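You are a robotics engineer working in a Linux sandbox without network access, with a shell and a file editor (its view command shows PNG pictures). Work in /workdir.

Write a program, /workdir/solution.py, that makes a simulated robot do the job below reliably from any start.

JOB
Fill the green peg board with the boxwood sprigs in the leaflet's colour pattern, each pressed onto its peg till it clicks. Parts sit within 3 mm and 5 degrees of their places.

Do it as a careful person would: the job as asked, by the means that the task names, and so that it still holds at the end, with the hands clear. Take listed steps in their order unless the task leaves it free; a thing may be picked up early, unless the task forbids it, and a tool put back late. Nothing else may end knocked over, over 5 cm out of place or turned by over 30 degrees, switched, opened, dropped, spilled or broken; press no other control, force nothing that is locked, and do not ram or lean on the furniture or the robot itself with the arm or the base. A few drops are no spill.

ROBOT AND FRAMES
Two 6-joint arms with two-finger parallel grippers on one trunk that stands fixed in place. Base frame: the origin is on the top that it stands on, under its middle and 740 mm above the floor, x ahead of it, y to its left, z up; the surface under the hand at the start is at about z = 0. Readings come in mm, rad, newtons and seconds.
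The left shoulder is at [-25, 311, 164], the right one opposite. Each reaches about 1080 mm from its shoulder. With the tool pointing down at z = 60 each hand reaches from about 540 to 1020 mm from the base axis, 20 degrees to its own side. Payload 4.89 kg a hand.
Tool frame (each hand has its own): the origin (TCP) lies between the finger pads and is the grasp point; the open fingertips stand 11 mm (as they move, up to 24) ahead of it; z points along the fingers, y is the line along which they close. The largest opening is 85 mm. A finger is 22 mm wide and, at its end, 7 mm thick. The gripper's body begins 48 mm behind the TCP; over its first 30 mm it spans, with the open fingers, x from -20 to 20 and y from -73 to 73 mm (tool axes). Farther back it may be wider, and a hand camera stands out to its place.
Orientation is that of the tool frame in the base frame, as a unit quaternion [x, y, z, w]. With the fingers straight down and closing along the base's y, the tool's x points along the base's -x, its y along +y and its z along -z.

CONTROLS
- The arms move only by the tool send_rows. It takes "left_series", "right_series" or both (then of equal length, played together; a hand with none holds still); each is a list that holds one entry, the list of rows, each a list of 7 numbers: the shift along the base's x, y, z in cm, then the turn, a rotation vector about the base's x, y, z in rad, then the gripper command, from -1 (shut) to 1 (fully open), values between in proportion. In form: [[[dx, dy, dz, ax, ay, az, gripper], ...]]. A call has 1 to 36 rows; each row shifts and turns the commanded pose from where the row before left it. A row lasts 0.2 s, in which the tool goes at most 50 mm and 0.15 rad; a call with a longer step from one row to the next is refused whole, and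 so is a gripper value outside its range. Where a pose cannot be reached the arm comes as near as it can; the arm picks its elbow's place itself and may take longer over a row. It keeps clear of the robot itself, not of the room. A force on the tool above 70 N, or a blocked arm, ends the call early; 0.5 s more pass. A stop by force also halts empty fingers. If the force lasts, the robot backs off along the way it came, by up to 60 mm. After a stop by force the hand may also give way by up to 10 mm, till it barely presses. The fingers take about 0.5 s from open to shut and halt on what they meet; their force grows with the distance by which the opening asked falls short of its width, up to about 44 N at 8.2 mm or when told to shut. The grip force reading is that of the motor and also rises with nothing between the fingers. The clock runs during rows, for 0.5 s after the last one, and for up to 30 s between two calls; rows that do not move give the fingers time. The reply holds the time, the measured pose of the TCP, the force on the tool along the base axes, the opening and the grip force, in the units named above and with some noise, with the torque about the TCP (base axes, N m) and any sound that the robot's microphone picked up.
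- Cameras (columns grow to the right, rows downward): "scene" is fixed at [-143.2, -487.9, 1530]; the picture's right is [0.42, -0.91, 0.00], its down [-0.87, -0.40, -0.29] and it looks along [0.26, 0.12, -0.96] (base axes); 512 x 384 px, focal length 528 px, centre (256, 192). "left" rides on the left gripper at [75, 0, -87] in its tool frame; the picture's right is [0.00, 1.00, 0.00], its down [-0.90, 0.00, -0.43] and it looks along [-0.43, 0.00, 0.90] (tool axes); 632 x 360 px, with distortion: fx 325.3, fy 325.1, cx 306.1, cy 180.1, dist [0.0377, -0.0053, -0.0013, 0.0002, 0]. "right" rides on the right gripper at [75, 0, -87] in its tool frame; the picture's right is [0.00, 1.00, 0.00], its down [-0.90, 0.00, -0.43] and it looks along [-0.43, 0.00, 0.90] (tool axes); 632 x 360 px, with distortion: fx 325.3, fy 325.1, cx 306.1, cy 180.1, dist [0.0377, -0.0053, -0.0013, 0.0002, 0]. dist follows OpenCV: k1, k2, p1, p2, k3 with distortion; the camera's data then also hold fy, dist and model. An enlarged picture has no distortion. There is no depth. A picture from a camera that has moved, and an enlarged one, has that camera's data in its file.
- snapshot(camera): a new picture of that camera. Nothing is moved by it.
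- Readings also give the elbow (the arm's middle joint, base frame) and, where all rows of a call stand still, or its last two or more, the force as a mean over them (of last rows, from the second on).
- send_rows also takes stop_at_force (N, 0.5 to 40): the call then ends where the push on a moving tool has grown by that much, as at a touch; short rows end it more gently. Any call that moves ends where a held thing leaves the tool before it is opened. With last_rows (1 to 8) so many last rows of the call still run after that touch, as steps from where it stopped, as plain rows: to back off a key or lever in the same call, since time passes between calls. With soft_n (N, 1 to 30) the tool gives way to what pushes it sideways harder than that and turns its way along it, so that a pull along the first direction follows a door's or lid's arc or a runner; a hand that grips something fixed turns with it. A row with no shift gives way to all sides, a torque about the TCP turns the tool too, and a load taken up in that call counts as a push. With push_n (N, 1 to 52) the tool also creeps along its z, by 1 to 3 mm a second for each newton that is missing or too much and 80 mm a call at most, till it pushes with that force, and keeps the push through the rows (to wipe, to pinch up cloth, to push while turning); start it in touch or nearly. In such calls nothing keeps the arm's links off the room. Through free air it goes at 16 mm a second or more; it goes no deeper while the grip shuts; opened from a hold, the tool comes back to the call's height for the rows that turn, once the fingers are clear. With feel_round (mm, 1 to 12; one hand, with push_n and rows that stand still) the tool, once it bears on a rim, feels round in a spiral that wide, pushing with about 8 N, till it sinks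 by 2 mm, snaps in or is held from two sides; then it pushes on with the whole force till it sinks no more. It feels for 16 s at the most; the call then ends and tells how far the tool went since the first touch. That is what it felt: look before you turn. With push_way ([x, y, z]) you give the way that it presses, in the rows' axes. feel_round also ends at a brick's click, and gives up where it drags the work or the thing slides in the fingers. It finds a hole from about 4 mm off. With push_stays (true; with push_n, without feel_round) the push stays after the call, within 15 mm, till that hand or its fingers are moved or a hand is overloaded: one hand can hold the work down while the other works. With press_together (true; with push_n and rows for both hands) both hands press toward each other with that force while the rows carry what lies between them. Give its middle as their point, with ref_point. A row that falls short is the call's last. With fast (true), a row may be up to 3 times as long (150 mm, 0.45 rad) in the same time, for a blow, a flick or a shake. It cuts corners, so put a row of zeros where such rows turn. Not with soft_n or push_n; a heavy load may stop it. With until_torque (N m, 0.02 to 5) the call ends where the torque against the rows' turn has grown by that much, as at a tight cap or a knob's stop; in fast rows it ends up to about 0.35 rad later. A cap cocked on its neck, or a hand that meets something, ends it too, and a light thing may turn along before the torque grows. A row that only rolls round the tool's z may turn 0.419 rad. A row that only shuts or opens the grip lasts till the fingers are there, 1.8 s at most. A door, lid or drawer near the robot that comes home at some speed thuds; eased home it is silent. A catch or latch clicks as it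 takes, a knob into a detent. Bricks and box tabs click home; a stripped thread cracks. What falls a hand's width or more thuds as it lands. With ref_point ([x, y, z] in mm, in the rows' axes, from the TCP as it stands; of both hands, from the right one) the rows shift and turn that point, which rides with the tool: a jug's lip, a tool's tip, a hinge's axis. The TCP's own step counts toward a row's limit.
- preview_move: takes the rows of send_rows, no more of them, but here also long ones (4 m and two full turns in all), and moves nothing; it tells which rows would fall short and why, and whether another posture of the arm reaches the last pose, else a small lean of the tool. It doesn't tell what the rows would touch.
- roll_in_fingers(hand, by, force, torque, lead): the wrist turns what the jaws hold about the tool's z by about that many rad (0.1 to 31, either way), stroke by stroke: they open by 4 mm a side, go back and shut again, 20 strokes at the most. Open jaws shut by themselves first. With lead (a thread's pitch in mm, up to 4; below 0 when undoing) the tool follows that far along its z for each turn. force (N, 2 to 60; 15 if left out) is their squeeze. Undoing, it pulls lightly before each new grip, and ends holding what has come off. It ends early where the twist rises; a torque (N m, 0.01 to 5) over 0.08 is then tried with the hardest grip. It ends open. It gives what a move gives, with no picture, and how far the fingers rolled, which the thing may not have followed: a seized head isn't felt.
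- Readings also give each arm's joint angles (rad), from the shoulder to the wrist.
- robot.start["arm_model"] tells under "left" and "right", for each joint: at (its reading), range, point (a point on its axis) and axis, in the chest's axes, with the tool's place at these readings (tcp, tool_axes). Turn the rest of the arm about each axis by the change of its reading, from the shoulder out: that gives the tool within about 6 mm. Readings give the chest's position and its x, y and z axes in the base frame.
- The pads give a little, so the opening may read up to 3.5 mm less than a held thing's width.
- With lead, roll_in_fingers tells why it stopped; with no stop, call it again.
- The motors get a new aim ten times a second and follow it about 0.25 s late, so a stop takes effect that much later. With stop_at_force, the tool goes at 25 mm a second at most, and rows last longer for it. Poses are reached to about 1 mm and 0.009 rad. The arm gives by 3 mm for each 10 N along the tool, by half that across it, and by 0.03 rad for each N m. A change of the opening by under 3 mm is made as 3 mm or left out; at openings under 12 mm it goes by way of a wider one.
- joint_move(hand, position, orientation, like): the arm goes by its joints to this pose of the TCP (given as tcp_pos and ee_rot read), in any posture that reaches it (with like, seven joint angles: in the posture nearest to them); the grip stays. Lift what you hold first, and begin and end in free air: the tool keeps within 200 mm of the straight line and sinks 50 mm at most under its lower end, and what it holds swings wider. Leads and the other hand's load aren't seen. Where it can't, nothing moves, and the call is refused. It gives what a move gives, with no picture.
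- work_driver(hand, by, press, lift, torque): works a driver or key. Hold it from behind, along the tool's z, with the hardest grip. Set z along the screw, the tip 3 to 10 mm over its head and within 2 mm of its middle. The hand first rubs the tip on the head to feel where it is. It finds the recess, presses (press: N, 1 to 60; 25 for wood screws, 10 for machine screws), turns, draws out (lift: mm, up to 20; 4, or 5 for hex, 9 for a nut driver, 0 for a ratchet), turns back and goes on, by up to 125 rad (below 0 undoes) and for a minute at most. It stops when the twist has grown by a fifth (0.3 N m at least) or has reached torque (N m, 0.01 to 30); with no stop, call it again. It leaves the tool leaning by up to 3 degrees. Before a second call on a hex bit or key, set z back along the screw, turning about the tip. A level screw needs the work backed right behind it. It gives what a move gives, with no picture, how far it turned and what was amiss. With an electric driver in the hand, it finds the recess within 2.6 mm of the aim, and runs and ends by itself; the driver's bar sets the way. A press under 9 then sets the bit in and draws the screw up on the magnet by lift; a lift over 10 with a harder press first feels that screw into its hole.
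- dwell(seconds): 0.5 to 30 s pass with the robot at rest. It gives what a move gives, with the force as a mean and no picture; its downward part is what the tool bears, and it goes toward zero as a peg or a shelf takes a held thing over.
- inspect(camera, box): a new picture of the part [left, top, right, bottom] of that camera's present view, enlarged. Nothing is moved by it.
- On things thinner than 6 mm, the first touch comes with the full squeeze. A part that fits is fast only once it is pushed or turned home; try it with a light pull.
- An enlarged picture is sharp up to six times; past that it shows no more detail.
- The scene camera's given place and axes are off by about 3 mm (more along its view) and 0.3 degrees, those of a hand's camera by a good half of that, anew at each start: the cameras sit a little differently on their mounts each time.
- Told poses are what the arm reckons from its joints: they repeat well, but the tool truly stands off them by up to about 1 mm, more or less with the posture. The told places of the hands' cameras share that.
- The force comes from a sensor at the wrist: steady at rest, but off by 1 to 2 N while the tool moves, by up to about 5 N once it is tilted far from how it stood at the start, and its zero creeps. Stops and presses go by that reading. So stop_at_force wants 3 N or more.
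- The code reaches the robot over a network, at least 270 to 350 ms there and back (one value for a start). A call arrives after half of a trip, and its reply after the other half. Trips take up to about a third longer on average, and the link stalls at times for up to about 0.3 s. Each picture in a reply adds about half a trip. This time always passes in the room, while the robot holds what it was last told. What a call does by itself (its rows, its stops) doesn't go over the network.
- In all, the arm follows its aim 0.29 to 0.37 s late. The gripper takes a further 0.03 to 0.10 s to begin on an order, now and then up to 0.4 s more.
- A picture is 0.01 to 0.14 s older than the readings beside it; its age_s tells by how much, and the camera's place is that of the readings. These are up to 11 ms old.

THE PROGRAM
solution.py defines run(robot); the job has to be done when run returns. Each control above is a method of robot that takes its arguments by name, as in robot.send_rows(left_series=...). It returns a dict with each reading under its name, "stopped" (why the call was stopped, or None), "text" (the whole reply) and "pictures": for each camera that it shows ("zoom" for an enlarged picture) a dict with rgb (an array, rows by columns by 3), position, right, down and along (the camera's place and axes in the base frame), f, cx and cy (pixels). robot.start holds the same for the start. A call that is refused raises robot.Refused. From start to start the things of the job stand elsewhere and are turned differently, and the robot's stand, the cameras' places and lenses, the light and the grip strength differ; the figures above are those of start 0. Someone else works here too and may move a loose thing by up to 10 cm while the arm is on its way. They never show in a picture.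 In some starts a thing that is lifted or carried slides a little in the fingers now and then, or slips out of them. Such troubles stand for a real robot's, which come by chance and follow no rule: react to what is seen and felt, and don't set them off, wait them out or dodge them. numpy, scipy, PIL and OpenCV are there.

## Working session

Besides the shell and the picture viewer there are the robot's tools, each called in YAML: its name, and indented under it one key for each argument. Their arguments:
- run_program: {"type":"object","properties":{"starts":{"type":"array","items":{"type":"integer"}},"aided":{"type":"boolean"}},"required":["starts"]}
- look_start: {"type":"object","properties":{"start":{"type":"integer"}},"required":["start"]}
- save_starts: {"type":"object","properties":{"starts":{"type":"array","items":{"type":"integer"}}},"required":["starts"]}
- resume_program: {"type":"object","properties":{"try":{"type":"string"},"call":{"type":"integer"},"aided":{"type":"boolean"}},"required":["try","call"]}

Start 0 reads:
time_s: 0.0
left_tcp_pos: [469.6, -67.9, 267.8]
left_ee_rot: [0.0, 1.0, 0.0, 0.0]
left_wrist_force: [0.0, 0.0, 0.0]
left_torque: [0.0, 0.0, 0.0]
left_grip_width: 85.1
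left_finger_force: 0.0
left_joint angles: [0.661, 0.323, 0.0, 1.395, 1.717, 1.571, 0.661]
left_elbow: [162.0, 332.1, 567.0]
right_tcp_pos: [208.1, -917.9, 274.3]
right_ee_rot: [0.0, 1.0, 0.0, 0.0]
right_wrist_force: [0.0, 0.0, 0.0]
right_torque: [0.0, 0.0, 0.0]
right_grip_width: 85.1
right_finger_force: 0.0
right_joint angles: [-1.543, 0.038, 0.0, 1.716, 1.756, 1.571, -1.545]
right_elbow: [67.9, -436.0, 589.1]
chest position: [-0.0, -0.0, 164.1]
chest axes: [[1.0, 0.0004, 0.0], [-0.0004, 1.0, 0.0], [0.0, 0.0, 1.0]]
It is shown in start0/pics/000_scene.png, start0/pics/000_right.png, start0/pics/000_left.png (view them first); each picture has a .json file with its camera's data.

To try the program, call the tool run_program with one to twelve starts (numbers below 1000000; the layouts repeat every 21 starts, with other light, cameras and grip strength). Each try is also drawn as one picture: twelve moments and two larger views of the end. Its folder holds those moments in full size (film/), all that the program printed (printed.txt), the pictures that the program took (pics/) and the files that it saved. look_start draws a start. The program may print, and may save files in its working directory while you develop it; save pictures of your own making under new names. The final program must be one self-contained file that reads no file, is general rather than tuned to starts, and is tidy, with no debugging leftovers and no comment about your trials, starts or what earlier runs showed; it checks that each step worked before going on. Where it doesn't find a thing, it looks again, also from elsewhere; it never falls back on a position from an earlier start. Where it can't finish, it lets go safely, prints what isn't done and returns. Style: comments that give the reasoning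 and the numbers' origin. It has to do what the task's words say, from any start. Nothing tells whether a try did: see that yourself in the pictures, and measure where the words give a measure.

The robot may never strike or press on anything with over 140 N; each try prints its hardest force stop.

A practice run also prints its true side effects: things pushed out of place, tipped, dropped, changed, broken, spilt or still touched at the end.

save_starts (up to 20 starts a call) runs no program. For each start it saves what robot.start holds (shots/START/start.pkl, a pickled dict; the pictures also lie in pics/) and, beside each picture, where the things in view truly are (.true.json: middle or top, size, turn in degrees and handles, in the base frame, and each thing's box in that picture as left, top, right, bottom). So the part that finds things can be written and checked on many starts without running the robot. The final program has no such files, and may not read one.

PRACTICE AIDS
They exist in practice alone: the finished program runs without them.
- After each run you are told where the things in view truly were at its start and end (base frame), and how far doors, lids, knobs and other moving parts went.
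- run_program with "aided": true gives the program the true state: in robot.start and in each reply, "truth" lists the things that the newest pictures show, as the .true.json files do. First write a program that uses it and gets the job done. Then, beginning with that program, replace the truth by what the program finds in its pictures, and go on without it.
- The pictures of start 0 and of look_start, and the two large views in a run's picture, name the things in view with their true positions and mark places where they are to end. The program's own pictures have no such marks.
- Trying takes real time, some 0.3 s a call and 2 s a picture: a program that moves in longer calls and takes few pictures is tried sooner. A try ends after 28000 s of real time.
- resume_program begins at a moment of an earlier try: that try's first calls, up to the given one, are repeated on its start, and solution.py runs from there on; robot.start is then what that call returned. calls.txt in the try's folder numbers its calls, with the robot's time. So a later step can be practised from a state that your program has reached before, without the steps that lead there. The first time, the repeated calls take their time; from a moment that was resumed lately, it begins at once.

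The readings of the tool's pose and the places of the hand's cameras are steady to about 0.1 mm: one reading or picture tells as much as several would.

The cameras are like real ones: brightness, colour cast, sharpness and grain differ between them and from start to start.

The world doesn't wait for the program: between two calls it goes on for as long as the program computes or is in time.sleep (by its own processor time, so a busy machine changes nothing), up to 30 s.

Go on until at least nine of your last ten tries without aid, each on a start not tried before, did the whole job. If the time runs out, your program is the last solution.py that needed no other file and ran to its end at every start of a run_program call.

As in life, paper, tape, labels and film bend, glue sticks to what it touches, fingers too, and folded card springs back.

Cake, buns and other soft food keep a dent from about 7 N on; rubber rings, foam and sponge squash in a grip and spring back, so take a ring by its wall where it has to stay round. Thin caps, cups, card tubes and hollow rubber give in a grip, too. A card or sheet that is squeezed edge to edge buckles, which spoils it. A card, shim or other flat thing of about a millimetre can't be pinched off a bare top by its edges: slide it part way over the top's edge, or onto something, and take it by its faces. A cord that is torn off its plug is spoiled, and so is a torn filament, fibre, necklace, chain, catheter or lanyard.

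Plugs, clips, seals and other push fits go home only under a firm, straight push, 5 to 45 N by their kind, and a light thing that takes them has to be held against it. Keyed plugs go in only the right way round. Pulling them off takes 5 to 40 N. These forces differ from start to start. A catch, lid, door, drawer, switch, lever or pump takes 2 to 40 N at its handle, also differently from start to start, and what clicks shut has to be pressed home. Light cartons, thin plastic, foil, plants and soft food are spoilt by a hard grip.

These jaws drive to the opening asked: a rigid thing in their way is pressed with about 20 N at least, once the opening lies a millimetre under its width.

```bash
cd /workdir; ls -laR . | head -50; for f in start0/pics/*.json; do echo $f; cat $f; echo; done; nproc; python3 -c "import cv2, scipy, numpy; print(cv2.__version__, scipy.__version__, numpy.__version__)"
```

```text
.:
total 16
drwxr-xr-x  4 agent agent 4096 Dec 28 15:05 .
drwxr-xr-x 22 root  root  4096 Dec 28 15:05 ..
drwxr-xr-x  2 agent agent 4096 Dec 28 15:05 pics
drwxr-xr-x  3 agent agent 4096 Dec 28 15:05 start0

./pics:
total 8
drwxr-xr-x 2 agent agent 4096 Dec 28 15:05 .
drwxr-xr-x 4 agent agent 4096 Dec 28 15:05 ..

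./start0:
total 12
drwxr-xr-x 3 agent agent 4096 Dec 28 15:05 .
drwxr-xr-x 4 agent agent 4096 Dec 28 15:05 ..
drwxr-xr-x 2 agent agent 4096 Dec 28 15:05 pics

./start0/pics:
total 832
drwxr-xr-x 2 agent agent   4096 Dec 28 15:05 .
drwxr-xr-x 3 agent agent   4096 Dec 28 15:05 ..
-rw-r--r-- 1 agent agent    270 Jan  1  1970 000_left.json
-rw-r--r-- 1 agent agent 242891 Jan  1  1970 000_left.png
-rw-r--r-- 1 agent agent    272 Jan  1  1970 000_right.json
-rw-r--r-- 1 agent agent 280788 Jan  1  1970 000_right.png
-rw-r--r-- 1 agent agent    198 Jan  1  1970 000_scene.json
-rw-r--r-- 1 agent agent 301000 Jan  1  1970 000_scene.png
start0/pics/000_left.json
{"position": [394.3, -67.8, 355.4], "right": [-0.0001, 1.0, -0.0001], "down": [0.9025, 0.0001, 0.4306], "along": [0.4306, -0.0, -0.9025], "f": 325.3, "cx": 306.1, "cy": 180.1, "fy": 325.1, "dist": [0.0377, -0.0053, -0.0013, 0.0002, 0], "model": "radial", "age_s": 0.025}
start0/pics/000_right.json
{"position": [133.4, -918.6, 361.8], "right": [-0.0008, 1.0, 0.0001], "down": [0.9027, 0.0007, 0.4304], "along": [0.4304, 0.0004, -0.9027], "f": 325.3, "cx": 306.1, "cy": 180.1, "fy": 325.1, "dist": [0.0377, -0.0053, -0.0013, 0.0002, 0], "model": "radial", "age_s": 0.032}
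start0/pics/000_scene.json
{"position": [-143.2, -487.9, 1530.0], "right": [0.4217, -0.9067, 0.0], "down": [-0.8688, -0.4041, -0.2862], "along": [0.2595, 0.1207, -0.9582], "f": 527.5, "cx": 256.0, "cy": 192.0, "age_s": 0.107}
2
4.12.0 1.16.1 2.3.5
```

View /workdir/start0/pics/000_scene.png

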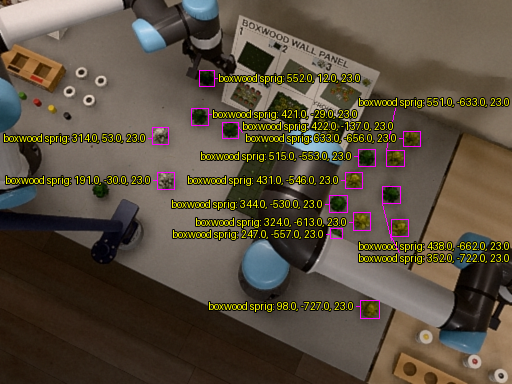

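View /workdir/start0/pics/000_left.png

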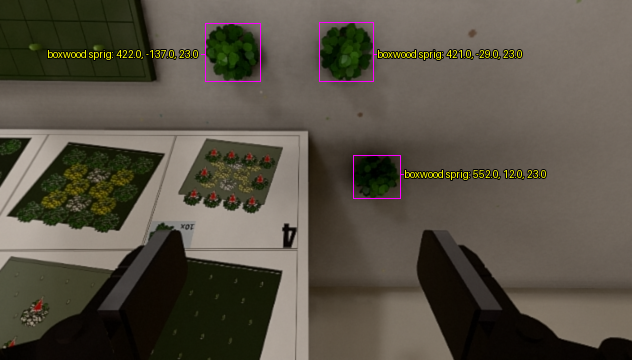

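View /workdir/start0/pics/000_right.png

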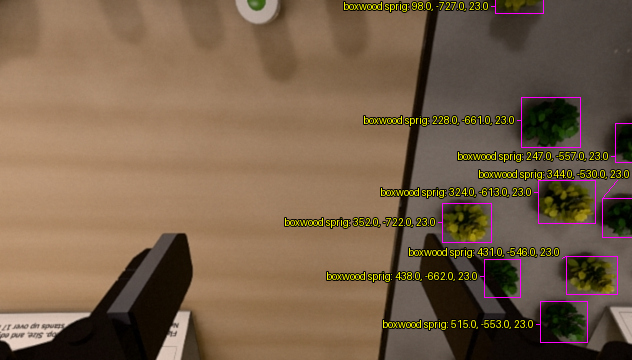

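save_starts:
  starts: [0,1,2,3,4,5,6,7,8,9,10,11,12,13,14,15,16,17,18,19]

```text
shots/0: start.pkl, pics/000_scene.true.json, pics/000_right.true.json, pics/000_left.true.json
shots/1: start.pkl, pics/000_scene.true.json, pics/000_right.true.json, pics/000_left.true.json
shots/2: start.pkl, pics/000_scene.true.json, pics/000_right.true.json, pics/000_left.true.json
shots/3: start.pkl, pics/000_scene.true.json, pics/000_right.true.json, pics/000_left.true.json
shots/4: start.pkl, pics/000_scene.true.json, pics/000_right.true.json, pics/000_left.true.json
shots/5: start.pkl, pics/000_scene.true.json, pics/000_right.true.json, pics/000_left.true.json
shots/6: start.pkl, pics/000_scene.true.json, pics/000_right.true.json, pics/000_left.true.json
shots/7: start.pkl, pics/000_scene.true.json, pics/000_right.true.json, pics/000_left.true.json
shots/8: start.pkl, pics/000_scene.true.json, pics/000_right.true.json, pics/000_left.true.json
shots/9: start.pkl, pics/000_scene.true.json, pics/000_right.true.json, pics/000_left.true.json
shots/10: start.pkl, pics/000_scene.true.json, pics/000_right.true.json, pics/000_left.true.json
shots/11: start.pkl, pics/000_scene.true.json, pics/000_right.true.json, pics/000_left.true.json
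shots/12: start.pkl, pics/000_scene.true.json, pics/000_right.true.json, pics/000_left.true.json
shots/13: start.pkl, pics/000_scene.true.json, pics/000_right.true.json, pics/000_left.true.json
shots/14: start.pkl, pics/000_scene.true.json, pics/000_right.true.json, pics/000_left.true.json
shots/15: start.pkl, pics/000_scene.true.json, pics/000_right.true.json, pics/000_left.true.json
shots/16: start.pkl, pics/000_scene.true.json, pics/000_right.true.json, pics/000_left.true.json
shots/17: start.pkl, pics/000_scene.true.json, pics/000_right.true.json, pics/000_left.true.json
shots/18: start.pkl, pics/000_scene.true.json, pics/000_right.true.json, pics/000_left.true.json
shots/19: start.pkl, pics/000_scene.true.json, pics/000_right.true.json, pics/000_left.true.json
```

look_start:
  start: 1

```text
time_s: 0.0
left_tcp_pos: [474.6, -18.8, 245.7]
left_ee_rot: [0.0, 1.0, 0.0, 0.0]
left_wrist_force: [0.0, 0.0, 0.0]
left_torque: [0.0, 0.0, 0.0]
left_grip_width: 85.3
left_finger_force: 0.0
left_joint angles: [0.59, 0.253, 0.0, 1.545, 1.798, 1.571, 0.59]
left_elbow: [144.0, 355.1, 575.1]
right_tcp_pos: [208.4, -912.1, 312.6]
right_ee_rot: [0.0, 1.0, 0.0, 0.0]
right_wrist_force: [0.0, 0.0, 0.0]
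right_torque: [0.0, 0.0, 0.0]
right_grip_width: 85.3
right_finger_force: 0.1
right_joint angles: [-1.543, 0.014, 0.0, 1.646, 1.658, 1.571, -1.543]
right_elbow: [67.0, -425.1, 588.8]
chest position: [-0.1, -0.0, 164.1]
chest axes: [[1.0, 0.0004, 0.0], [-0.0004, 1.0, 0.0], [0.0, 0.0, 1.0]]
pictures: runs/002_start1/pics/000_scene.png, runs/002_start1/pics/000_right.png, runs/002_start1/pics/000_left.png
```

```bash
cd /workdir; ls; ls shots/0 shots/0/pics; cat shots/0/pics/000_scene.true.json; echo; python3 -c "
import pickle
d=pickle.load(open('shots/0/start.pkl','rb'))
for k,v in d.items():
    if k!='pictures': print(k, v)
print({k:list(v.keys()) for k,v in d['pictures'].items()})
"
```

```text
pics
runs
shots
start0
shots/0:
pics
start.pkl

shots/0/pics:
000_left.json
000_left.png
000_left.true.json
000_right.json
000_right.png
000_right.true.json
000_scene.json
000_scene.png
000_scene.true.json
{"time_s": 0.0, "things": [{"name": "boxwood sprig", "centre": [515.0, -553.0, 23.0], "size": [50.0, 50.0, 46.0], "yaw": -155.0, "tilt": 0, "foot_top_z": [0.0, 46.0], "box": [358, 149, 375, 166]}, {"name": "boxwood sprig", "centre": [438.0, -662.0, 23.0], "size": [50.0, 50.0, 46.0], "yaw": 134.0, "tilt": 0, "foot_top_z": [0.0, 46.0], "box": [382, 186, 400, 203]}, {"name": "boxwood sprig", "centre": [421.0, -29.0, 23.0], "size": [50.0, 50.0, 46.0], "yaw": -145.0, "tilt": 0, "foot_top_z": [0.0, 46.0], "box": [191, 108, 208, 125]}, {"name": "boxwood sprig", "centre": [344.0, -530.0, 23.0], "size": [50.0, 50.0, 46.0], "yaw": 23.0, "tilt": 0, "foot_top_z": [0.0, 46.0], "box": [329, 195, 347, 212]}, {"name": "boxwood sprig", "centre": [324.0, -613.0, 23.0], "size": [50.0, 50.0, 46.0], "yaw": -97.0, "tilt": 0, "foot_top_z": [0.0, 46.0], "box": [353, 212, 370, 230]}, {"name": "boxwood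 sprig", "centre": [314.0, 53.0, 23.0], "size": [50.0, 50.0, 46.0], "yaw": -164.0, "tilt": 0, "foot_top_z": [0.0, 46.0], "box": [152, 127, 168, 144]}, {"name": "boxwood sprig", "centre": [431.0, -546.0, 23.0], "size": [50.0, 50.0, 46.0], "yaw": -56.0, "tilt": 0, "foot_top_z": [0.0, 46.0], "box": [345, 172, 362, 188]}, {"name": "boxwood sprig", "centre": [228.0, -661.0, 23.0], "size": [50.0, 50.0, 46.0], "yaw": 84.0, "tilt": 0, "foot_top_z": [0.0, 46.0]}, {"name": "boxwood sprig", "centre": [352.0, -722.0, 23.0], "size": [50.0, 50.0, 46.0], "yaw": -30.0, "tilt": 0, "foot_top_z": [0.0, 46.0], "box": [391, 219, 408, 236]}, {"name": "boxwood sprig", "centre": [551.0, -633.0, 23.0], "size": [50.0, 50.0, 46.0], "yaw": 165.0, "tilt": 0, "foot_top_z": [0.0, 46.0], "box": [386, 150, 404, 166]}, {"name": "boxwood sprig", "centre": [98.0, -727.0, 23.0], "size": [50.0, 50.0, 46.0], "yaw": 40.0, "tilt": 0, "foot_top_z": [0.0, 46.0], "box": [360, 300, 379, 318]}, {"name": "boxwood sprig", "centre": [191.0, -30.0, 23.0], "size": [50.0, 50.0, 46.0], "yaw": 21.0, "tilt": 0, "foot_top_z": [0.0, 46.0], "box": [157, 172, 174, 189]}, {"name": "boxwood sprig", "centre": [633.0, -656.0, 23.0], "size": [50.0, 50.0, 46.0], "yaw": -64.0, "tilt": 0, "foot_top_z": [0.0, 46.0], "box": [403, 131, 420, 146]}, {"name": "boxwood sprig", "centre": [247.0, -557.0, 23.0], "size": [50.0, 50.0, 46.0], "yaw": 160.0, "tilt": 0, "foot_top_z": [0.0, 46.0], "box": [330, 228, 342, 238]}, {"name": "boxwood sprig", "centre": [552.0, 12.0, 23.0], "size": [50.0, 50.0, 46.0], "yaw": 63.0, "tilt": 0, "foot_top_z": [0.0, 46.0], "box": [199, 70, 214, 86]}, {"name": "boxwood sprig", "centre": [422.0, -137.0, 23.0], "size": [50.0, 50.0, 46.0], "yaw": -48.0, "tilt": 0, "foot_top_z": [0.0, 46.0], "box": [222, 122, 238, 138]}]}
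stopped None
text time_s: 0.0
left_tcp_pos: [469.6, -67.9, 267.8]
left_ee_rot: [0.0, 1.0, 0.0, 0.0]
left_wrist_force: [0.0, 0.0, 0.0]
left_torque: [0.0, 0.0, 0.0]
left_grip_width: 85.1
left_finger_force: 0.0
left_joint angles: [0.661, 0.323, 0.0, 1.395, 1.717, 1.571, 0.661]
left_elbow: [162.0, 332.1, 567.0]
right_tcp_pos: [208.1, -917.9, 274.3]
right_ee_rot: [0.0, 1.0, 0.0, 0.0]
right_wrist_force: [0.0, 0.0, 0.0]
right_torque: [0.0, 0.0, 0.0]
right_grip_width: 85.1
right_finger_force: 0.0
right_joint angles: [-1.543, 0.038, 0.0, 1.716, 1.756, 1.571, -1.545]
right_elbow: [67.9, -436.0, 589.1]
chest position: [-0.0, -0.0, 164.1]
chest axes: [[1.0, 0.0004, 0.0], [-0.0004, 1.0, 0.0], [0.0, 0.0, 1.0]]
time_s 0.0
left_tcp_pos [469.6, -67.9, 267.8]
left_ee_rot [0.0, 1.0, 0.0, 0.0]
left_wrist_force [0.0, 0.0, 0.0]
left_torque [0.0, 0.0, 0.0]
left_grip_width 85.1
left_finger_force 0.0
left_joint angles [0.661, 0.323, 0.0, 1.395, 1.717, 1.571, 0.661]
left_elbow [162.0, 332.1, 567.0]
right_tcp_pos [208.1, -917.9, 274.3]
right_ee_rot [0.0, 1.0, 0.0, 0.0]
right_wrist_force [0.0, 0.0, 0.0]
right_torque [0.0, 0.0, 0.0]
right_grip_width 85.1
right_finger_force 0.0
right_joint angles [-1.543, 0.038, 0.0, 1.716, 1.756, 1.571, -1.545]
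right_elbow [67.9, -436.0, 589.1]
chest position [-0.0, -0.0, 164.1]
chest axes [[1.0, 0.0004, 0.0], [-0.0004, 1.0, 0.0], [0.0, 0.0, 1.0]]
arm_model {'left': {'at': [0.66061, 0.32323, 0.0, 1.39417, 1.71775, 1.57115, 0.66061], 'range': [[-2.96706, 2.96706], [-1.65806, 1.95477], [0.0, 0.0], [0.03491, 2.86234], [-1.15192, 4.76475], [-2.96706, 2.96706], [-3.05433, 3.05433]], 'point': [[60.0, 420.0, 0.0], [-24.7, 311.0, 0.0], [-24.7, 311.0, 0.0], [162.3, 331.6, 403.0], [468.5, 93.7, 345.8], [390.6, -6.6, 345.8], [469.6, -68.0, 245.8]], 'axis': [[0.0, 0.0, -1.0], [0.6136, 0.7896, 0.0], [0.0, 0.0, 0.0], [0.6136, 0.7896, 0.0], [-0.6136, -0.7896, 0.0], [0.7896, -0.6136, 0.0004], [-0.0006, 0.0, 1.0]], 'slides': [False, False, False, False, False, False, False], 'tcp': [469.7, -68.0, 103.8], 'tool_axes': [[-1.0, 0.0, -0.0006], [0.0, 1.0, 0.0], [0.0006, 0.0, -1.0]]}, 'right': {'at': [-1.54357, 0.03927, 0.0, 1.71653, 1.75545, 1.57027, -1.54392], 'range': [[-2.96706, 2.96706], [-1.65806, 1.95477], [0.0, 0.0], [0.03491, 2.86234], [-1.15192, 4.76475], [-2.96706, 2.96706], [-3.05433, 3.05433]], 'point': [[60.0, -420.0, 0.0], [197.9, -416.2, 0.0], [197.9, -416.2, 0.0], [67.4, -436.5, 424.7], [77.9, -821.6, 352.6], [204.9, -818.2, 352.6], [207.6, -918.1, 252.6]], 'axis': [[0.0, 0.0, 1.0], [0.9996, 0.0272, 0.0], [0.0, 0.0, 0.0], [0.9996, 0.0272, 0.0], [-0.9996, -0.0272, 0.0], [-0.0272, 0.9996, 0.0003], [0.0005, 0.0003, -1.0]], 'slides': [False, False, False, False, False, False, False], 'tcp': [207.7, -918.1, 110.6], 'tool_axes': [[-1.0, -0.0004, -0.0005], [-0.0004, 1.0, 0.0003], [0.0005, 0.0003, -1.0]]}}
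{'scene': ['position', 'right', 'down', 'along', 'f', 'cx', 'cy', 'age_s', 'rgb'], 'right': ['position', 'right', 'down', 'along', 'f', 'cx', 'cy', 'fy', 'dist', 'model', 'age_s', 'rgb'], 'left': ['position', 'right', 'down', 'along', 'f', 'cx', 'cy', 'fy', 'dist', 'model', 'age_s', 'rgb']}
```

View /workdir/runs/002_start1/pics/000_scene.png

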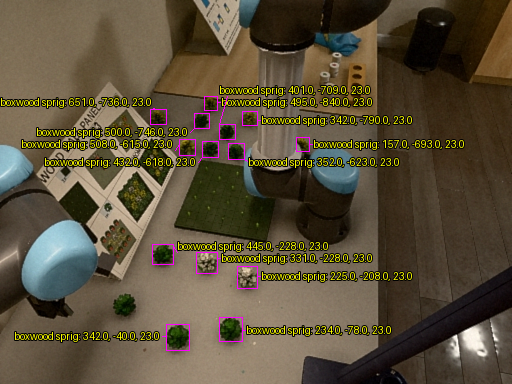

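```bash
cd /workdir; mkdir -p tmp; cat > tmp/mont.py <<'E'
import pickle, numpy as np, cv2, json
from PIL import Image
for part in range(4):
    ims=[]
    for s in range(part*6,min(20,part*6+6)):
        d=pickle.load(open(f'shots/{s}/start.pkl','rb'))
        im=np.array(d['pictures']['scene']['rgb']).copy()
        cv2.putText(im,str(s),(5,25),0,0.9,(255,255,0),2)
        ims.append(im)
        p=d['pictures']['scene']
        print(s,im.shape,p['position'],p['along'],p['f'],d['left_tcp_pos'],d['right_tcp_pos'], d['chest position'])
    while len(ims)<6: ims.append(ims[0]*0)
    Image.fromarray(np.vstack([np.hstack(ims[:3]),np.hstack(ims[3:])])).save(f'tmp/m{part}.png')
E
python3 tmp/mont.py
```

```text
0 (384, 512, 3) [-143.2 -487.9 1530. ] [ 0.2595  0.1207 -0.9582] 527.5 [469.6, -67.9, 267.8] [208.1, -917.9, 274.3] [-0.0, -0.0, 164.1]
1 (384, 512, 3) [115.6 221.7 846.7] [ 0.1289 -0.6342 -0.7624] 385.6 [474.6, -18.8, 245.7] [208.4, -912.1, 312.6] [-0.1, -0.0, 164.1]
2 (384, 512, 3) [-100.7 -377.  1446.9] [ 0.3116 -0.0146 -0.9501] 527.5 [473.0, -43.4, 261.2] [208.0, -918.7, 296.5] [0.0, -0.2, 164.0]
3 (384, 512, 3) [  29.2 -434.9 1167.2] [ 0.212   0.0213 -0.977 ] 420.6 [383.3, -61.8, 296.2] [207.2, -923.8, 268.2] [-0.1, 0.0, 164.0]
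4 (384, 512, 3) [ -449.2 -1308.2   878.1] [ 0.5828  0.5417 -0.6057] 527.5 [471.6, -50.7, 259.5] [207.6, -921.0, 332.5] [-0.0, -0.0, 164.0]
5 (384, 512, 3) [-107.6  -34.1  843.6] [ 0.3742 -0.243  -0.8949] 207.5 [607.9, -33.4, 261.2] [208.0, -911.8, 296.7] [0.1, 0.1, 164.0]
6 (384, 512, 3) [-417.9  314.6 1140.8] [ 0.4095 -0.5193 -0.7501] 527.5 [471.0, -59.3, 241.0] [208.5, -915.1, 241.7] [-0.0, -0.0, 163.9]
7 (384, 512, 3) [-100.4  -24.8  845.5] [ 0.436  -0.1811 -0.8815] 193.3 [472.7, -42.8, 270.1] [208.2, -916.8, 256.0] [-0.0, 0.1, 163.9]
8 (384, 512, 3) [ -48.   380.1 1208.4] [ 0.2624 -0.5591 -0.7865] 527.5 [561.5, -15.7, 327.5] [207.8, -911.9, 257.8] [-0.1, -0.1, 164.0]
9 (384, 512, 3) [ -150.3 -1323.1   328.9] [ 0.4433  0.8688 -0.2206] 378.4 [383.3, -65.1, 311.3] [207.4, -923.6, 314.7] [-0.2, 0.0, 164.2]
10 (384, 512, 3) [ -64.2 -883.6  949.8] [ 0.409   0.3658 -0.836 ] 349.7 [383.2, -60.3, 316.7] [391.7, -508.4, 325.4] [-0.1, -0.0, 164.1]
11 (384, 512, 3) [-102.9  -48.3  857. ] [ 0.4662 -0.3934 -0.7924] 232.8 [465.6, -92.1, 327.3] [207.6, -925.2, 302.9] [-0.1, 0.2, 164.0]
12 (384, 512, 3) [ -128.5 -1004.3   971.5] [ 0.3941  0.3966 -0.8291] 429.5 [551.2, -100.3, 250.6] [329.0, -503.4, 338.0] [0.0, -0.2, 164.0]
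13 (384, 512, 3) [-210.7  323.7 1158.5] [ 0.3447 -0.4713 -0.8118] 527.5 [469.2, -71.4, 273.9] [207.5, -915.0, 334.5] [-0.1, -0.2, 164.0]
14 (384, 512, 3) [ -89.3  384.9 1118.3] [ 0.2625 -0.5796 -0.7715] 527.5 [386.0, -44.6, 302.4] [207.1, -924.2, 263.8] [-0.0, -0.1, 164.0]
15 (384, 512, 3) [-1078.3 -1722.8  1408.2] [ 0.5822  0.5434 -0.6048] 527.5 [604.3, -24.8, 269.9] [208.0, -912.9, 341.8] [-0.1, 0.0, 164.0]
16 (384, 512, 3) [-124.3 -537.7 1503.5] [ 0.2749  0.0968 -0.9566] 527.5 [474.4, -4.9, 275.8] [206.9, -922.8, 336.6] [0.1, 0.1, 163.9]
17 (384, 512, 3) [ -514.9 -1123.7  1072.1] [ 0.5762  0.4227 -0.6995] 527.5 [388.0, -23.6, 347.9] [351.0, -891.6, 304.1] [0.1, -0.0, 164.1]
18 (384, 512, 3) [ -597.  -1485.6  1334.9] [ 0.4876  0.5829 -0.65  ] 527.5 [467.9, -80.1, 347.3] [395.3, -488.2, 272.0] [0.1, -0.1, 164.0]
19 (384, 512, 3) [-114.2  -51.7  850.1] [ 0.3534 -0.3982 -0.8465] 207.4 [471.2, -54.3, 293.2] [207.7, -924.4, 250.6] [-0.0, -0.1, 164.1]
```

View /workdir/tmp/m0.png

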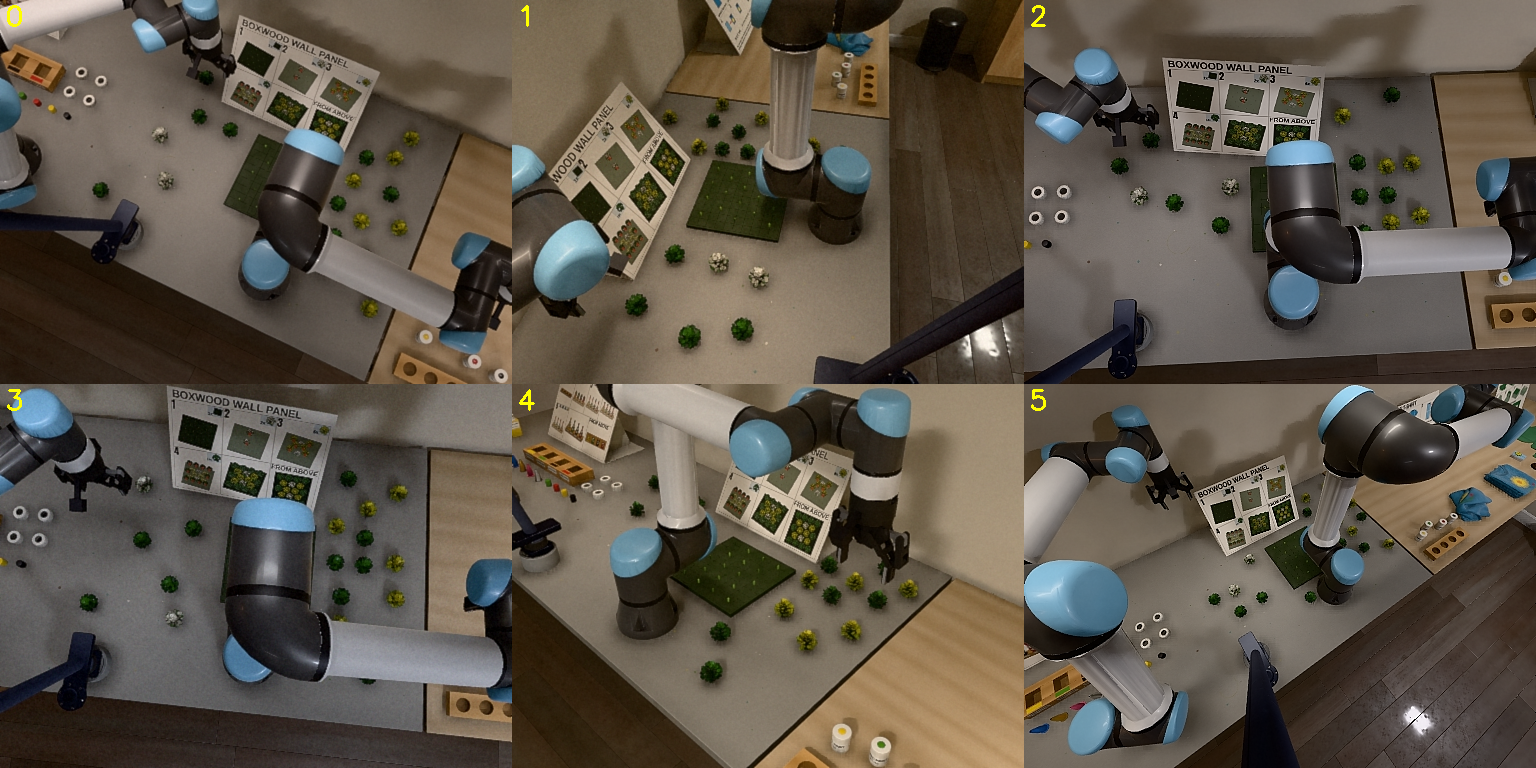

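save_starts:
  starts: [20]

```text
shots/20: start.pkl, pics/000_scene.true.json, pics/000_right.true.json, pics/000_left.true.json
```

View /workdir/tmp/m1.png

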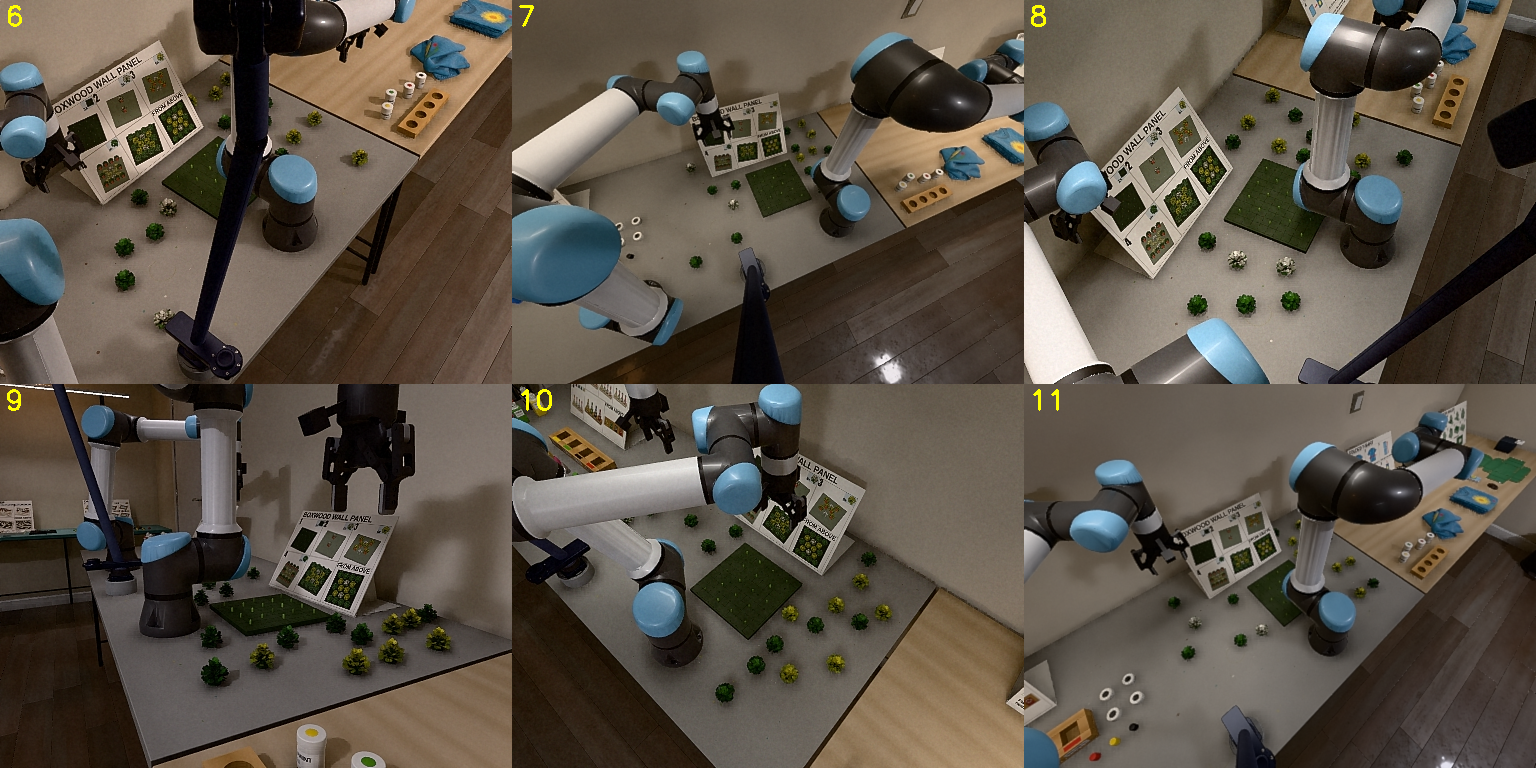

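View /workdir/tmp/m2.png

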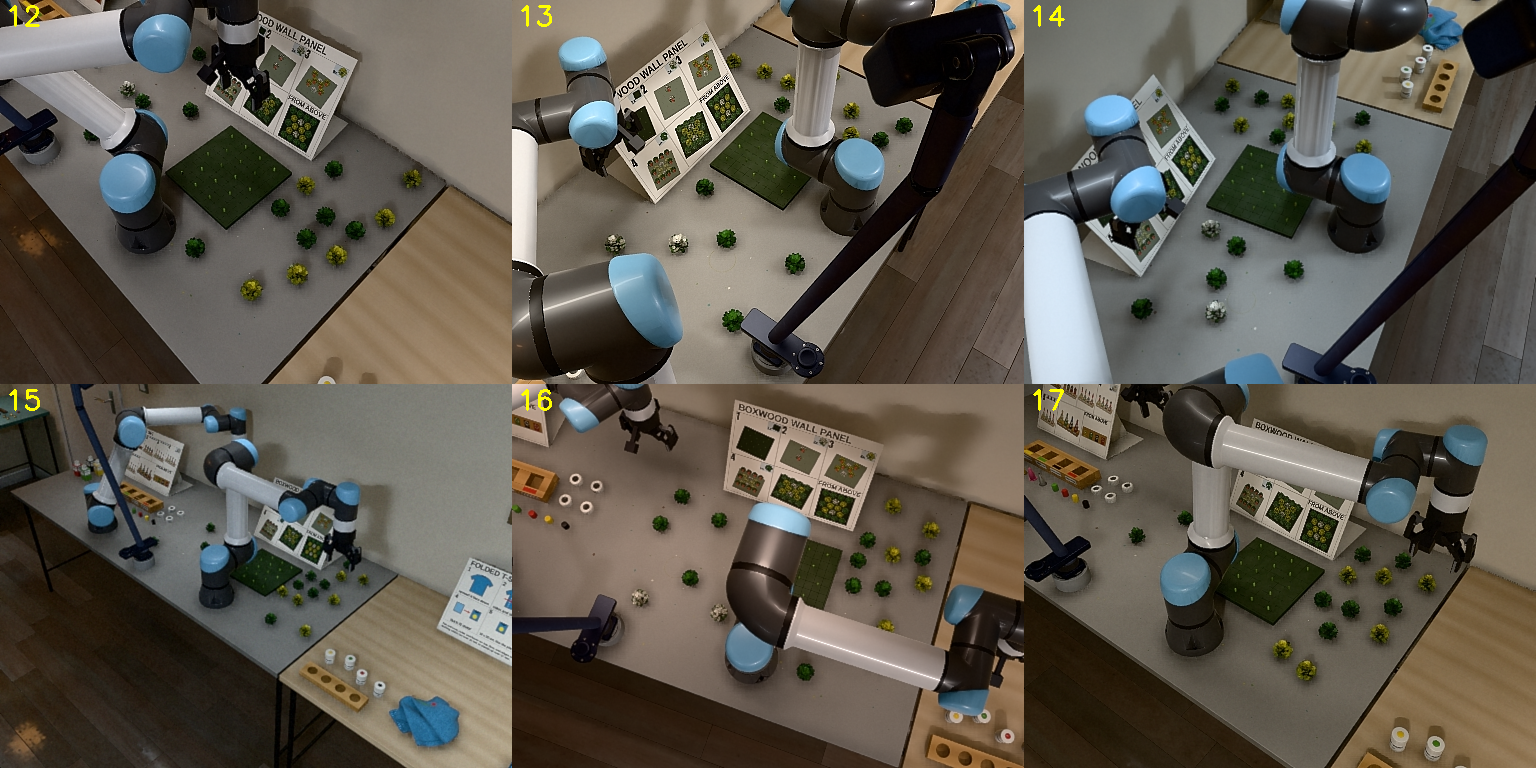

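```bash
cd /workdir; cat > tmp/lay.py <<'E'
import json, glob, numpy as np, cv2
names={}
img=np.full((1200,900,3),255,np.uint8)
for s in range(21):
    th={}
    for f in glob.glob(f'shots/{s}/pics/*.true.json'):
        j=json.load(open(f))
        for k in j:
            if k not in('time_s','things'): print(s,k,j[k])
        for t in j['things']:
            th[(t['name'],tuple(t.get('centre',t.get('top',[]))))]=t
    for (n,c),t in th.items():
        names.setdefault(n,[]).append((s,t))
    sp=np.array([c for (n,c) in th if n=='boxwood sprig'])
    d=np.linalg.norm(sp[:,None]-sp[None],axis=2)+np.eye(len(sp))*1e3
    print(s,len(sp),sp.min(0),sp.max(0),'mind',d.min().round(), 'nleft',(sp[:,1]>-400).sum())
    for p in sp: cv2.circle(img,(int(p[0])+50,int(200-p[1])),6,(0,128,0),-1)
for n in names:
    print(n,len(names[n]),names[n][0])
cv2.circle(img,(110,620),65,(0,0,0),2)
cv2.imwrite('tmp/lay.png',img)
E
python3 tmp/lay.py
```

```text
0 16 [  98. -727.   23.] [633.  53.  23.] mind 84.0 nleft 5
1 16 [ 157. -840.   23.] [651. -40.  23.] mind 76.0 nleft 5
2 16 [ 169. -795.   23.] [662.  56.  23.] mind 75.0 nleft 5
3 16 [  45. -803.   23.] [601.  37.  23.] mind 76.0 nleft 4
4 16 [  38. -842.   23.] [619. 125.  23.] mind 85.0 nleft 4
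5 16 [  80. -809.   23.] [566. -29.  23.] mind 89.0 nleft 4
6 16 [  47. -821.   23.] [633. -15.  23.] mind 86.0 nleft 5
7 15 [ 122. -593.   23.] [658. 202.  23.] mind 70.0 nleft 6
8 16 [  60. -842.   23.] [562. -63.  23.] mind 78.0 nleft 4
9 16 [  58. -820.   23.] [667.   7.  23.] mind 73.0 nleft 4
10 16 [  50. -814.   23.] [665.  78.  23.] mind 79.0 nleft 4
11 16 [  95. -827.   23.] [634.  15.  23.] mind 79.0 nleft 5
12 16 [ 107. -837.   23.] [665.  22.  23.] mind 83.0 nleft 4
13 16 [  80. -826.   23.] [655.  14.  23.] mind 80.0 nleft 4
14 16 [ 133. -825.   23.] [610.   6.  23.] mind 77.0 nleft 5
15 14 [ 100. -834.   23.] [615. -12.  23.] mind 80.0 nleft 2
16 16 [  71. -821.   23.] [637. -57.  23.] mind 72.0 nleft 4
17 16 [ 125. -833.   23.] [611. -17.  23.] mind 80.0 nleft 4
18 16 [  63. -875.   23.] [657. -60.  23.] mind 85.0 nleft 4
19 16 [ 105. -755.   23.] [625.  -4.  23.] mind 84.0 nleft 6
20 16 [  93. -828.   23.] [ 620. -101.   23.] mind 79.0 nleft 4
boxwood sprig 333 (0, {'name': 'boxwood sprig', 'centre': [515.0, -553.0, 23.0], 'size': [50.0, 50.0, 46.0], 'yaw': -155.0, 'tilt': 0, 'foot_top_z': [0.0, 46.0]})
boxwood leaflet 1 (7, {'name': 'boxwood leaflet', 'centre': [599.0, -170.0, 133.0], 'size': [420.0, 193.0, 265.0], 'yaw': -90.0, 'tilt': 0, 'foot_top_z': [0.0, 265.0], 'box': [-22, 124, 420, 365]})
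fabric paint jar 2 (15, {'name': 'fabric paint jar', 'centre': [89.0, -990.0, 24.0], 'size': [36.0, 36.0, 47.0], 'yaw': -120.0, 'tilt': 0, 'foot_top_z': [0.0, 47.0]})
```

```bash
cd /workdir; cat > solution.py <<'E'
import numpy as np, pickle
from scipy.spatial.transform import Rotation as Rot
DOWN=Rot.from_quat([0,1,0,0])
def run(robot):
    st={'r':robot.start}
    def move(hand,p,R,g=1):
        r=st['r']
        p0=np.array(r[hand+'_tcp_pos']);R0=Rot.from_quat(r[hand+'_ee_rot'])
        d=np.array(p)-p0; a=(R*R0.inv()).as_rotvec()
        n=int(max(np.linalg.norm(d)/40,np.linalg.norm(a)/0.12))+1
        rows=[list(d/n/10)+list(a/n)+[g]]*n+[[0]*6+[g]]*2
        st['r']=robot.send_rows(**{hand+'_series':[rows]})
        print(st['r']['text'], list(st['r'].get('pictures',{}).keys()))
        return st['r']
    print(robot.start.get('truth'))
    move('right',[400,-650,300],DOWN)
    move('right',[380,-400,280],DOWN)
    r=robot.snapshot(camera='right'); print(r['text']); print(r.get('truth'))
    move('right',[400,-400,220],Rot.from_rotvec([0,-0.5,0])*DOWN)
    r=robot.snapshot(camera='right'); print(r.get('truth'))
    for box in ([0,0,632,360],[100,60,330,260],[280,60,510,260],[100,180,330,360],[280,180,510,360]):
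        r=robot.inspect(camera='right',box=box); print(r['text'],{k:(v if k!='rgb' else v.shape) for k,v in r['pictures']['zoom'].items()})
    move('right',[330,-380,200],Rot.from_rotvec([0,0.2,0])*DOWN)
    r=robot.snapshot(camera='right'); print(r.get('truth'))
    r=robot.inspect(camera='right',box=[150,0,480,260])
    r=robot.inspect(camera='right',box=[250,80,360,180])
    move('right',[344,-560,120],DOWN)
    r=robot.snapshot(camera='right')
    r=robot.inspect(camera='right',box=[150,50,480,260])
    r=robot.snapshot(camera='scene')
E
```

```text
(no output)
```

run_program:
  starts: [0]
  aided: true

```text
start 0: the program ran to its end; ended at 19 s after 18 calls; force stops 0; side effects: none; picture: runs/004_start0/film.png
truly, at the start (base frame, mm): boxwood sprig middle [515.0, -553.0, 23.0], turned -155.0 degrees; boxwood sprig middle [438.0, -662.0, 23.0], turned 134.0 degrees; boxwood sprig middle [421.0, -29.0, 23.0], turned -145.0 degrees; boxwood sprig middle [344.0, -530.0, 23.0], turned 23.0 degrees; boxwood sprig middle [324.0, -613.0, 23.0], turned -97.0 degrees; boxwood sprig middle [314.0, 53.0, 23.0], turned -164.0 degrees; boxwood sprig middle [431.0, -546.0, 23.0], turned -56.0 degrees; boxwood sprig middle [228.0, -661.0, 23.0], turned 84.0 degrees; boxwood sprig middle [352.0, -722.0, 23.0], turned -30.0 degrees; boxwood sprig middle [551.0, -633.0, 23.0], turned 165.0 degrees; boxwood sprig middle [98.0, -727.0, 23.0], turned 40.0 degrees; boxwood sprig middle [191.0, -30.0, 23.0], turned 21.0 degrees; boxwood sprig middle [633.0, -656.0, 23.0], turned -64.0 degrees; boxwood sprig middle [247.0, -557.0, 23.0], turned 160.0 degrees; boxwood sprig middle [552.0, 12.0, 23.0], turned 63.0 degrees; boxwood sprig middle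 [422.0, -137.0, 23.0], turned -48.0 degrees
truly, at the end (base frame, mm): boxwood sprig middle [515.0, -553.0, 23.0], turned -155.0 degrees; boxwood sprig middle [438.0, -662.0, 23.0], turned 134.0 degrees; boxwood sprig middle [421.0, -29.0, 23.0], turned -145.0 degrees; boxwood sprig middle [344.0, -530.0, 23.0], turned 23.0 degrees; boxwood sprig middle [324.0, -613.0, 23.0], turned -97.0 degrees; boxwood sprig middle [314.0, 53.0, 23.0], turned -164.0 degrees; boxwood sprig middle [431.0, -546.0, 23.0], turned -56.0 degrees; boxwood sprig middle [228.0, -661.0, 23.0], turned 84.0 degrees; boxwood sprig middle [352.0, -722.0, 23.0], turned -30.0 degrees; boxwood sprig middle [551.0, -633.0, 23.0], turned 165.0 degrees; boxwood sprig middle [154.0, -565.0, 23.0], turned -143.0 degrees; boxwood sprig middle [98.0, -727.0, 23.0], turned 40.0 degrees; boxwood sprig middle [633.0, -656.0, 23.0], turned -64.0 degrees; boxwood sprig middle [247.0, -557.0, 23.0], turned 160.0 degrees; boxwood sprig middle [552.0, 12.0, 23.0], turned 63.0 degrees; boxwood sprig middle [422.0, -137.0, 23.0], turned -48.0 degrees
ood sprig', 'centre': [324.0, -613.0, 23.0], 'size': [50.0, 50.0, 46.0], 'yaw': -97.0, 'tilt': 0, 'foot_top_z': [0.0, 46.0]}, {'name': 'boxwood sprig', 'centre': [314.0, 53.0, 23.0], 'size': [50.0, 50.0, 46.0], 'yaw': -164.0, 'tilt': 0, 'foot_top_z': [0.0, 46.0]}, {'name': 'boxwood sprig', 'centre': [431.0, -546.0, 23.0], 'size': [50.0, 50.0, 46.0], 'yaw': -56.0, 'tilt': 0, 'foot_top_z': [0.0, 46.0]}, {'name': 'boxwood sprig', 'centre': [228.0, -661.0, 23.0], 'size': [50.0, 50.0, 46.0], 'yaw': 84.0, 'tilt': 0, 'foot_top_z': [0.0, 46.0]}, {'name': 'boxwood sprig', 'centre': [352.0, -722.0, 23.0], 'size': [50.0, 50.0, 46.0], 'yaw': -30.0, 'tilt': 0, 'foot_top_z': [0.0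, 46.0]}, {'name': 'boxwood sprig', 'centre': [551.0, -633.0, 23.0], 'size': [50.0, 50.0, 46.0], 'yaw': 165.0, 'tilt': 0, 'foot_top_z': [0.0, 46.0]}, {'name': 'boxwood sprig', 'centre': [98.0, -727.0, 23.0], 'size': [50.0, 50.0, 46.0], 'yaw': 40.0, 'tilt': 0, 'foot_top_z': [0.0, 46.0]}, {'name': 'boxwood sprig', 'centre': [191.0, -30.0, 23.0], 'size': [50.0, 50.0, 46.0], 'yaw': 21.0, 'tilt': 0, 'foot_top_z': [0.0, 46.0]}, {'name': 'boxwood sprig', 'centre': [633.0, -656.0, 23.0], 'size': [50.0, 50.0, 46.0], 'yaw': -64.0, 'tilt': 0, 'foot_top_z': [0.0, 46.0]}, {'name': 'boxwood sprig', 'centre': [247.0, -557.0, 23.0], 'size': [50.0, 50.0, 46.0], 'yaw': 160.0, 'tilt': 0, 'foot_top_z': [0.0, 46.0]}, {'name': 'boxwood sprig', 'centre': [552.0, 12.0, 23.0], 'size': [50.0, 50.0, 46.0], 'yaw': 63.0, 'tilt': 0, 'foot_top_z': [0.0, 46.0]}, {'name': 'boxwood sprig', 'centre': [422.0, -137.0, 23.0], 'size': [50.0, 50.0, 46.0], 'yaw': -48.0, 'tilt': 0, 'foot_top_z': [0.0, 46.0]}]
time_s: 17.7
left_tcp_pos: [469.6, -67.9, 267.7]
left_ee_rot: [0.0, 1.0, 0.0, 0.0]
left_wrist_force: [0.2, 0.0, -0.1]
left_mean force: [0.25, -0.02, -0.03]
left_torque: [-0.01, 0.04, 0.02]
left_grip_width: 85.1
left_finger_force: 0.0
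left_joint angles: [0.66, 0.323, 0.0, 1.395, 1.717, 1.571, 0.661]
left_elbow: [162.0, 332.1, 567.0]
right_tcp_pos: [343.8, -559.8, 119.3]
right_ee_rot: [0.002, 1.0, -0.001, -0.003]
right_wrist_force: [0.0, 0.7, 0.2]
right_mean force: [0.16, -0.27, 0.01]
right_torque: [-0.1, -0.01, -0.01]
right_grip_width: 85.1
right_finger_force: 0.1
right_joint angles: [-0.89, -0.358, 0.0, 2.466, 2.105, 1.576, -0.887]
right_elbow: [-28.0, -300.0, 561.9]
right joints allow a turn about the tool's z of: [3.84, -2.094]
chest position: [-0.0, -0.0, 164.1]
chest axes: [[1.0, 0.0, 0.0], [0.0, 1.0, 0.0], [0.0, 0.0, 1.0]] []
```

```bash
cd /workdir/runs/004_start0; ls . pics; cat calls.txt | cut -c1-150; grep -n "position'" printed.txt | cut -c1-400
```

```text
.:
calls.txt
film
film.png
pics
printed.txt
solution.py

pics:
000_left.json
000_left.png
000_right.json
000_right.png
000_scene.json
000_scene.png
004_right.json
004_right.png
006_right.json
006_right.png
007_zoom.json
007_zoom.png
008_zoom.json
008_zoom.png
009_zoom.json
009_zoom.png
010_zoom.json
010_zoom.png
012_zoom.json
012_zoom.png
014_right.json
014_right.png
015_zoom.json
015_zoom.png
016_zoom.json
016_zoom.png
019_right.json
019_right.png
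020_zoom.json
020_zoom.png
021_scene.json
021_scene.png
1 3.1 s send_rows
2 5.8 s send_rows
3 6.1 s snapshot
4 8.6 s send_rows
5 8.9 s snapshot
6 9.4 s inspect
7 9.9 s inspect
8 10.4 s inspect
9 10.8 s inspect
10 11.3 s inspect
11 14.0 s send_rows
12 14.3 s snapshot
13 14.8 s inspect
14 15.2 s inspect
15 17.7 s send_rows
16 18.1 s snapshot
17 18.5 s inspect
18 19.0 s snapshot
71:1.00 times; it has an f, cx and cy of its own {'position': array([ 292.7, -400.8,  260.9]), 'right': array([-0.0011,  1.    ,  0.0033]), 'down': array([ 0.5864, -0.002 ,  0.81  ]), 'along': array([ 0.81  ,  0.0028, -0.5864]), 'f': 326.3, 'cx': 314.4, 'cy': 178.3, 'age_s': 0.035, 'rgb': (357, 632, 3)}
72:1.79 times; it has an f, cx and cy of its own {'position': array([ 292.7, -400.8,  260.9]), 'right': array([-0.0011,  1.    ,  0.0033]), 'down': array([ 0.5864, -0.002 ,  0.81  ]), 'along': array([ 0.81  ,  0.0028, -0.5864]), 'f': 583.6, 'cx': 476.8, 'cy': 214.2, 'age_s': 0.024, 'rgb': (357, 632, 3)}
73:1.79 times; it has an f, cx and cy of its own {'position': array([ 292.7, -400.8,  260.9]), 'right': array([-0.0011,  1.    ,  0.0033]), 'down': array([ 0.5864, -0.002 ,  0.81  ]), 'along': array([ 0.81  ,  0.0028, -0.5864]), 'f': 583.6, 'cx': 158.9, 'cy': 214.2, 'age_s': 0.033, 'rgb': (357, 632, 3)}
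74:2.00 times; it has an f, cx and cy of its own {'position': array([ 292.7, -400.8,  261. ]), 'right': array([-0.0011,  1.    ,  0.0033]), 'down': array([ 0.5864, -0.002 ,  0.81  ]), 'along': array([ 0.81  ,  0.0028, -0.5864]), 'f': 651.6, 'cx': 495.6, 'cy': 0.1, 'age_s': 0.025, 'rgb': (357, 632, 3)}
75:2.00 times; it has an f, cx and cy of its own {'position': array([ 292.7, -400.8,  261. ]), 'right': array([-0.001 ,  1.    ,  0.0033]), 'down': array([ 0.5864, -0.002 ,  0.81  ]), 'along': array([ 0.81  ,  0.0028, -0.5864]), 'f': 651.6, 'cx': 140.6, 'cy': 0.1, 'age_s': 0.038, 'rgb': (357, 632, 3)}
```

```bash
cd /workdir; cat > tmp/mm.py <<'E'
import sys, numpy as np
from PIL import Image
# mm.py out cols rot files...
out,cols,rot=sys.argv[1],int(sys.argv[2]),int(sys.argv[3])
ims=[Image.open(f).convert('RGB').rotate(rot) for f in sys.argv[4:]]
w=max(i.width for i in ims);h=max(i.height for i in ims)
M=Image.new('RGB',(w*cols,h*((len(ims)+cols-1)//cols)))
for k,i in enumerate(ims): M.paste(i,(w*(k%cols),h*(k//cols)))
M.save(out)
E
P=runs/004_start0/pics; python3 tmp/mm.py tmp/a.png 2 180 $P/004_right.png $P/006_right.png $P/008_zoom.png $P/009_zoom.png $P/014_right.png $P/016_zoom.png $P/019_right.png $P/020_zoom.png
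```

```text
(no output)
```

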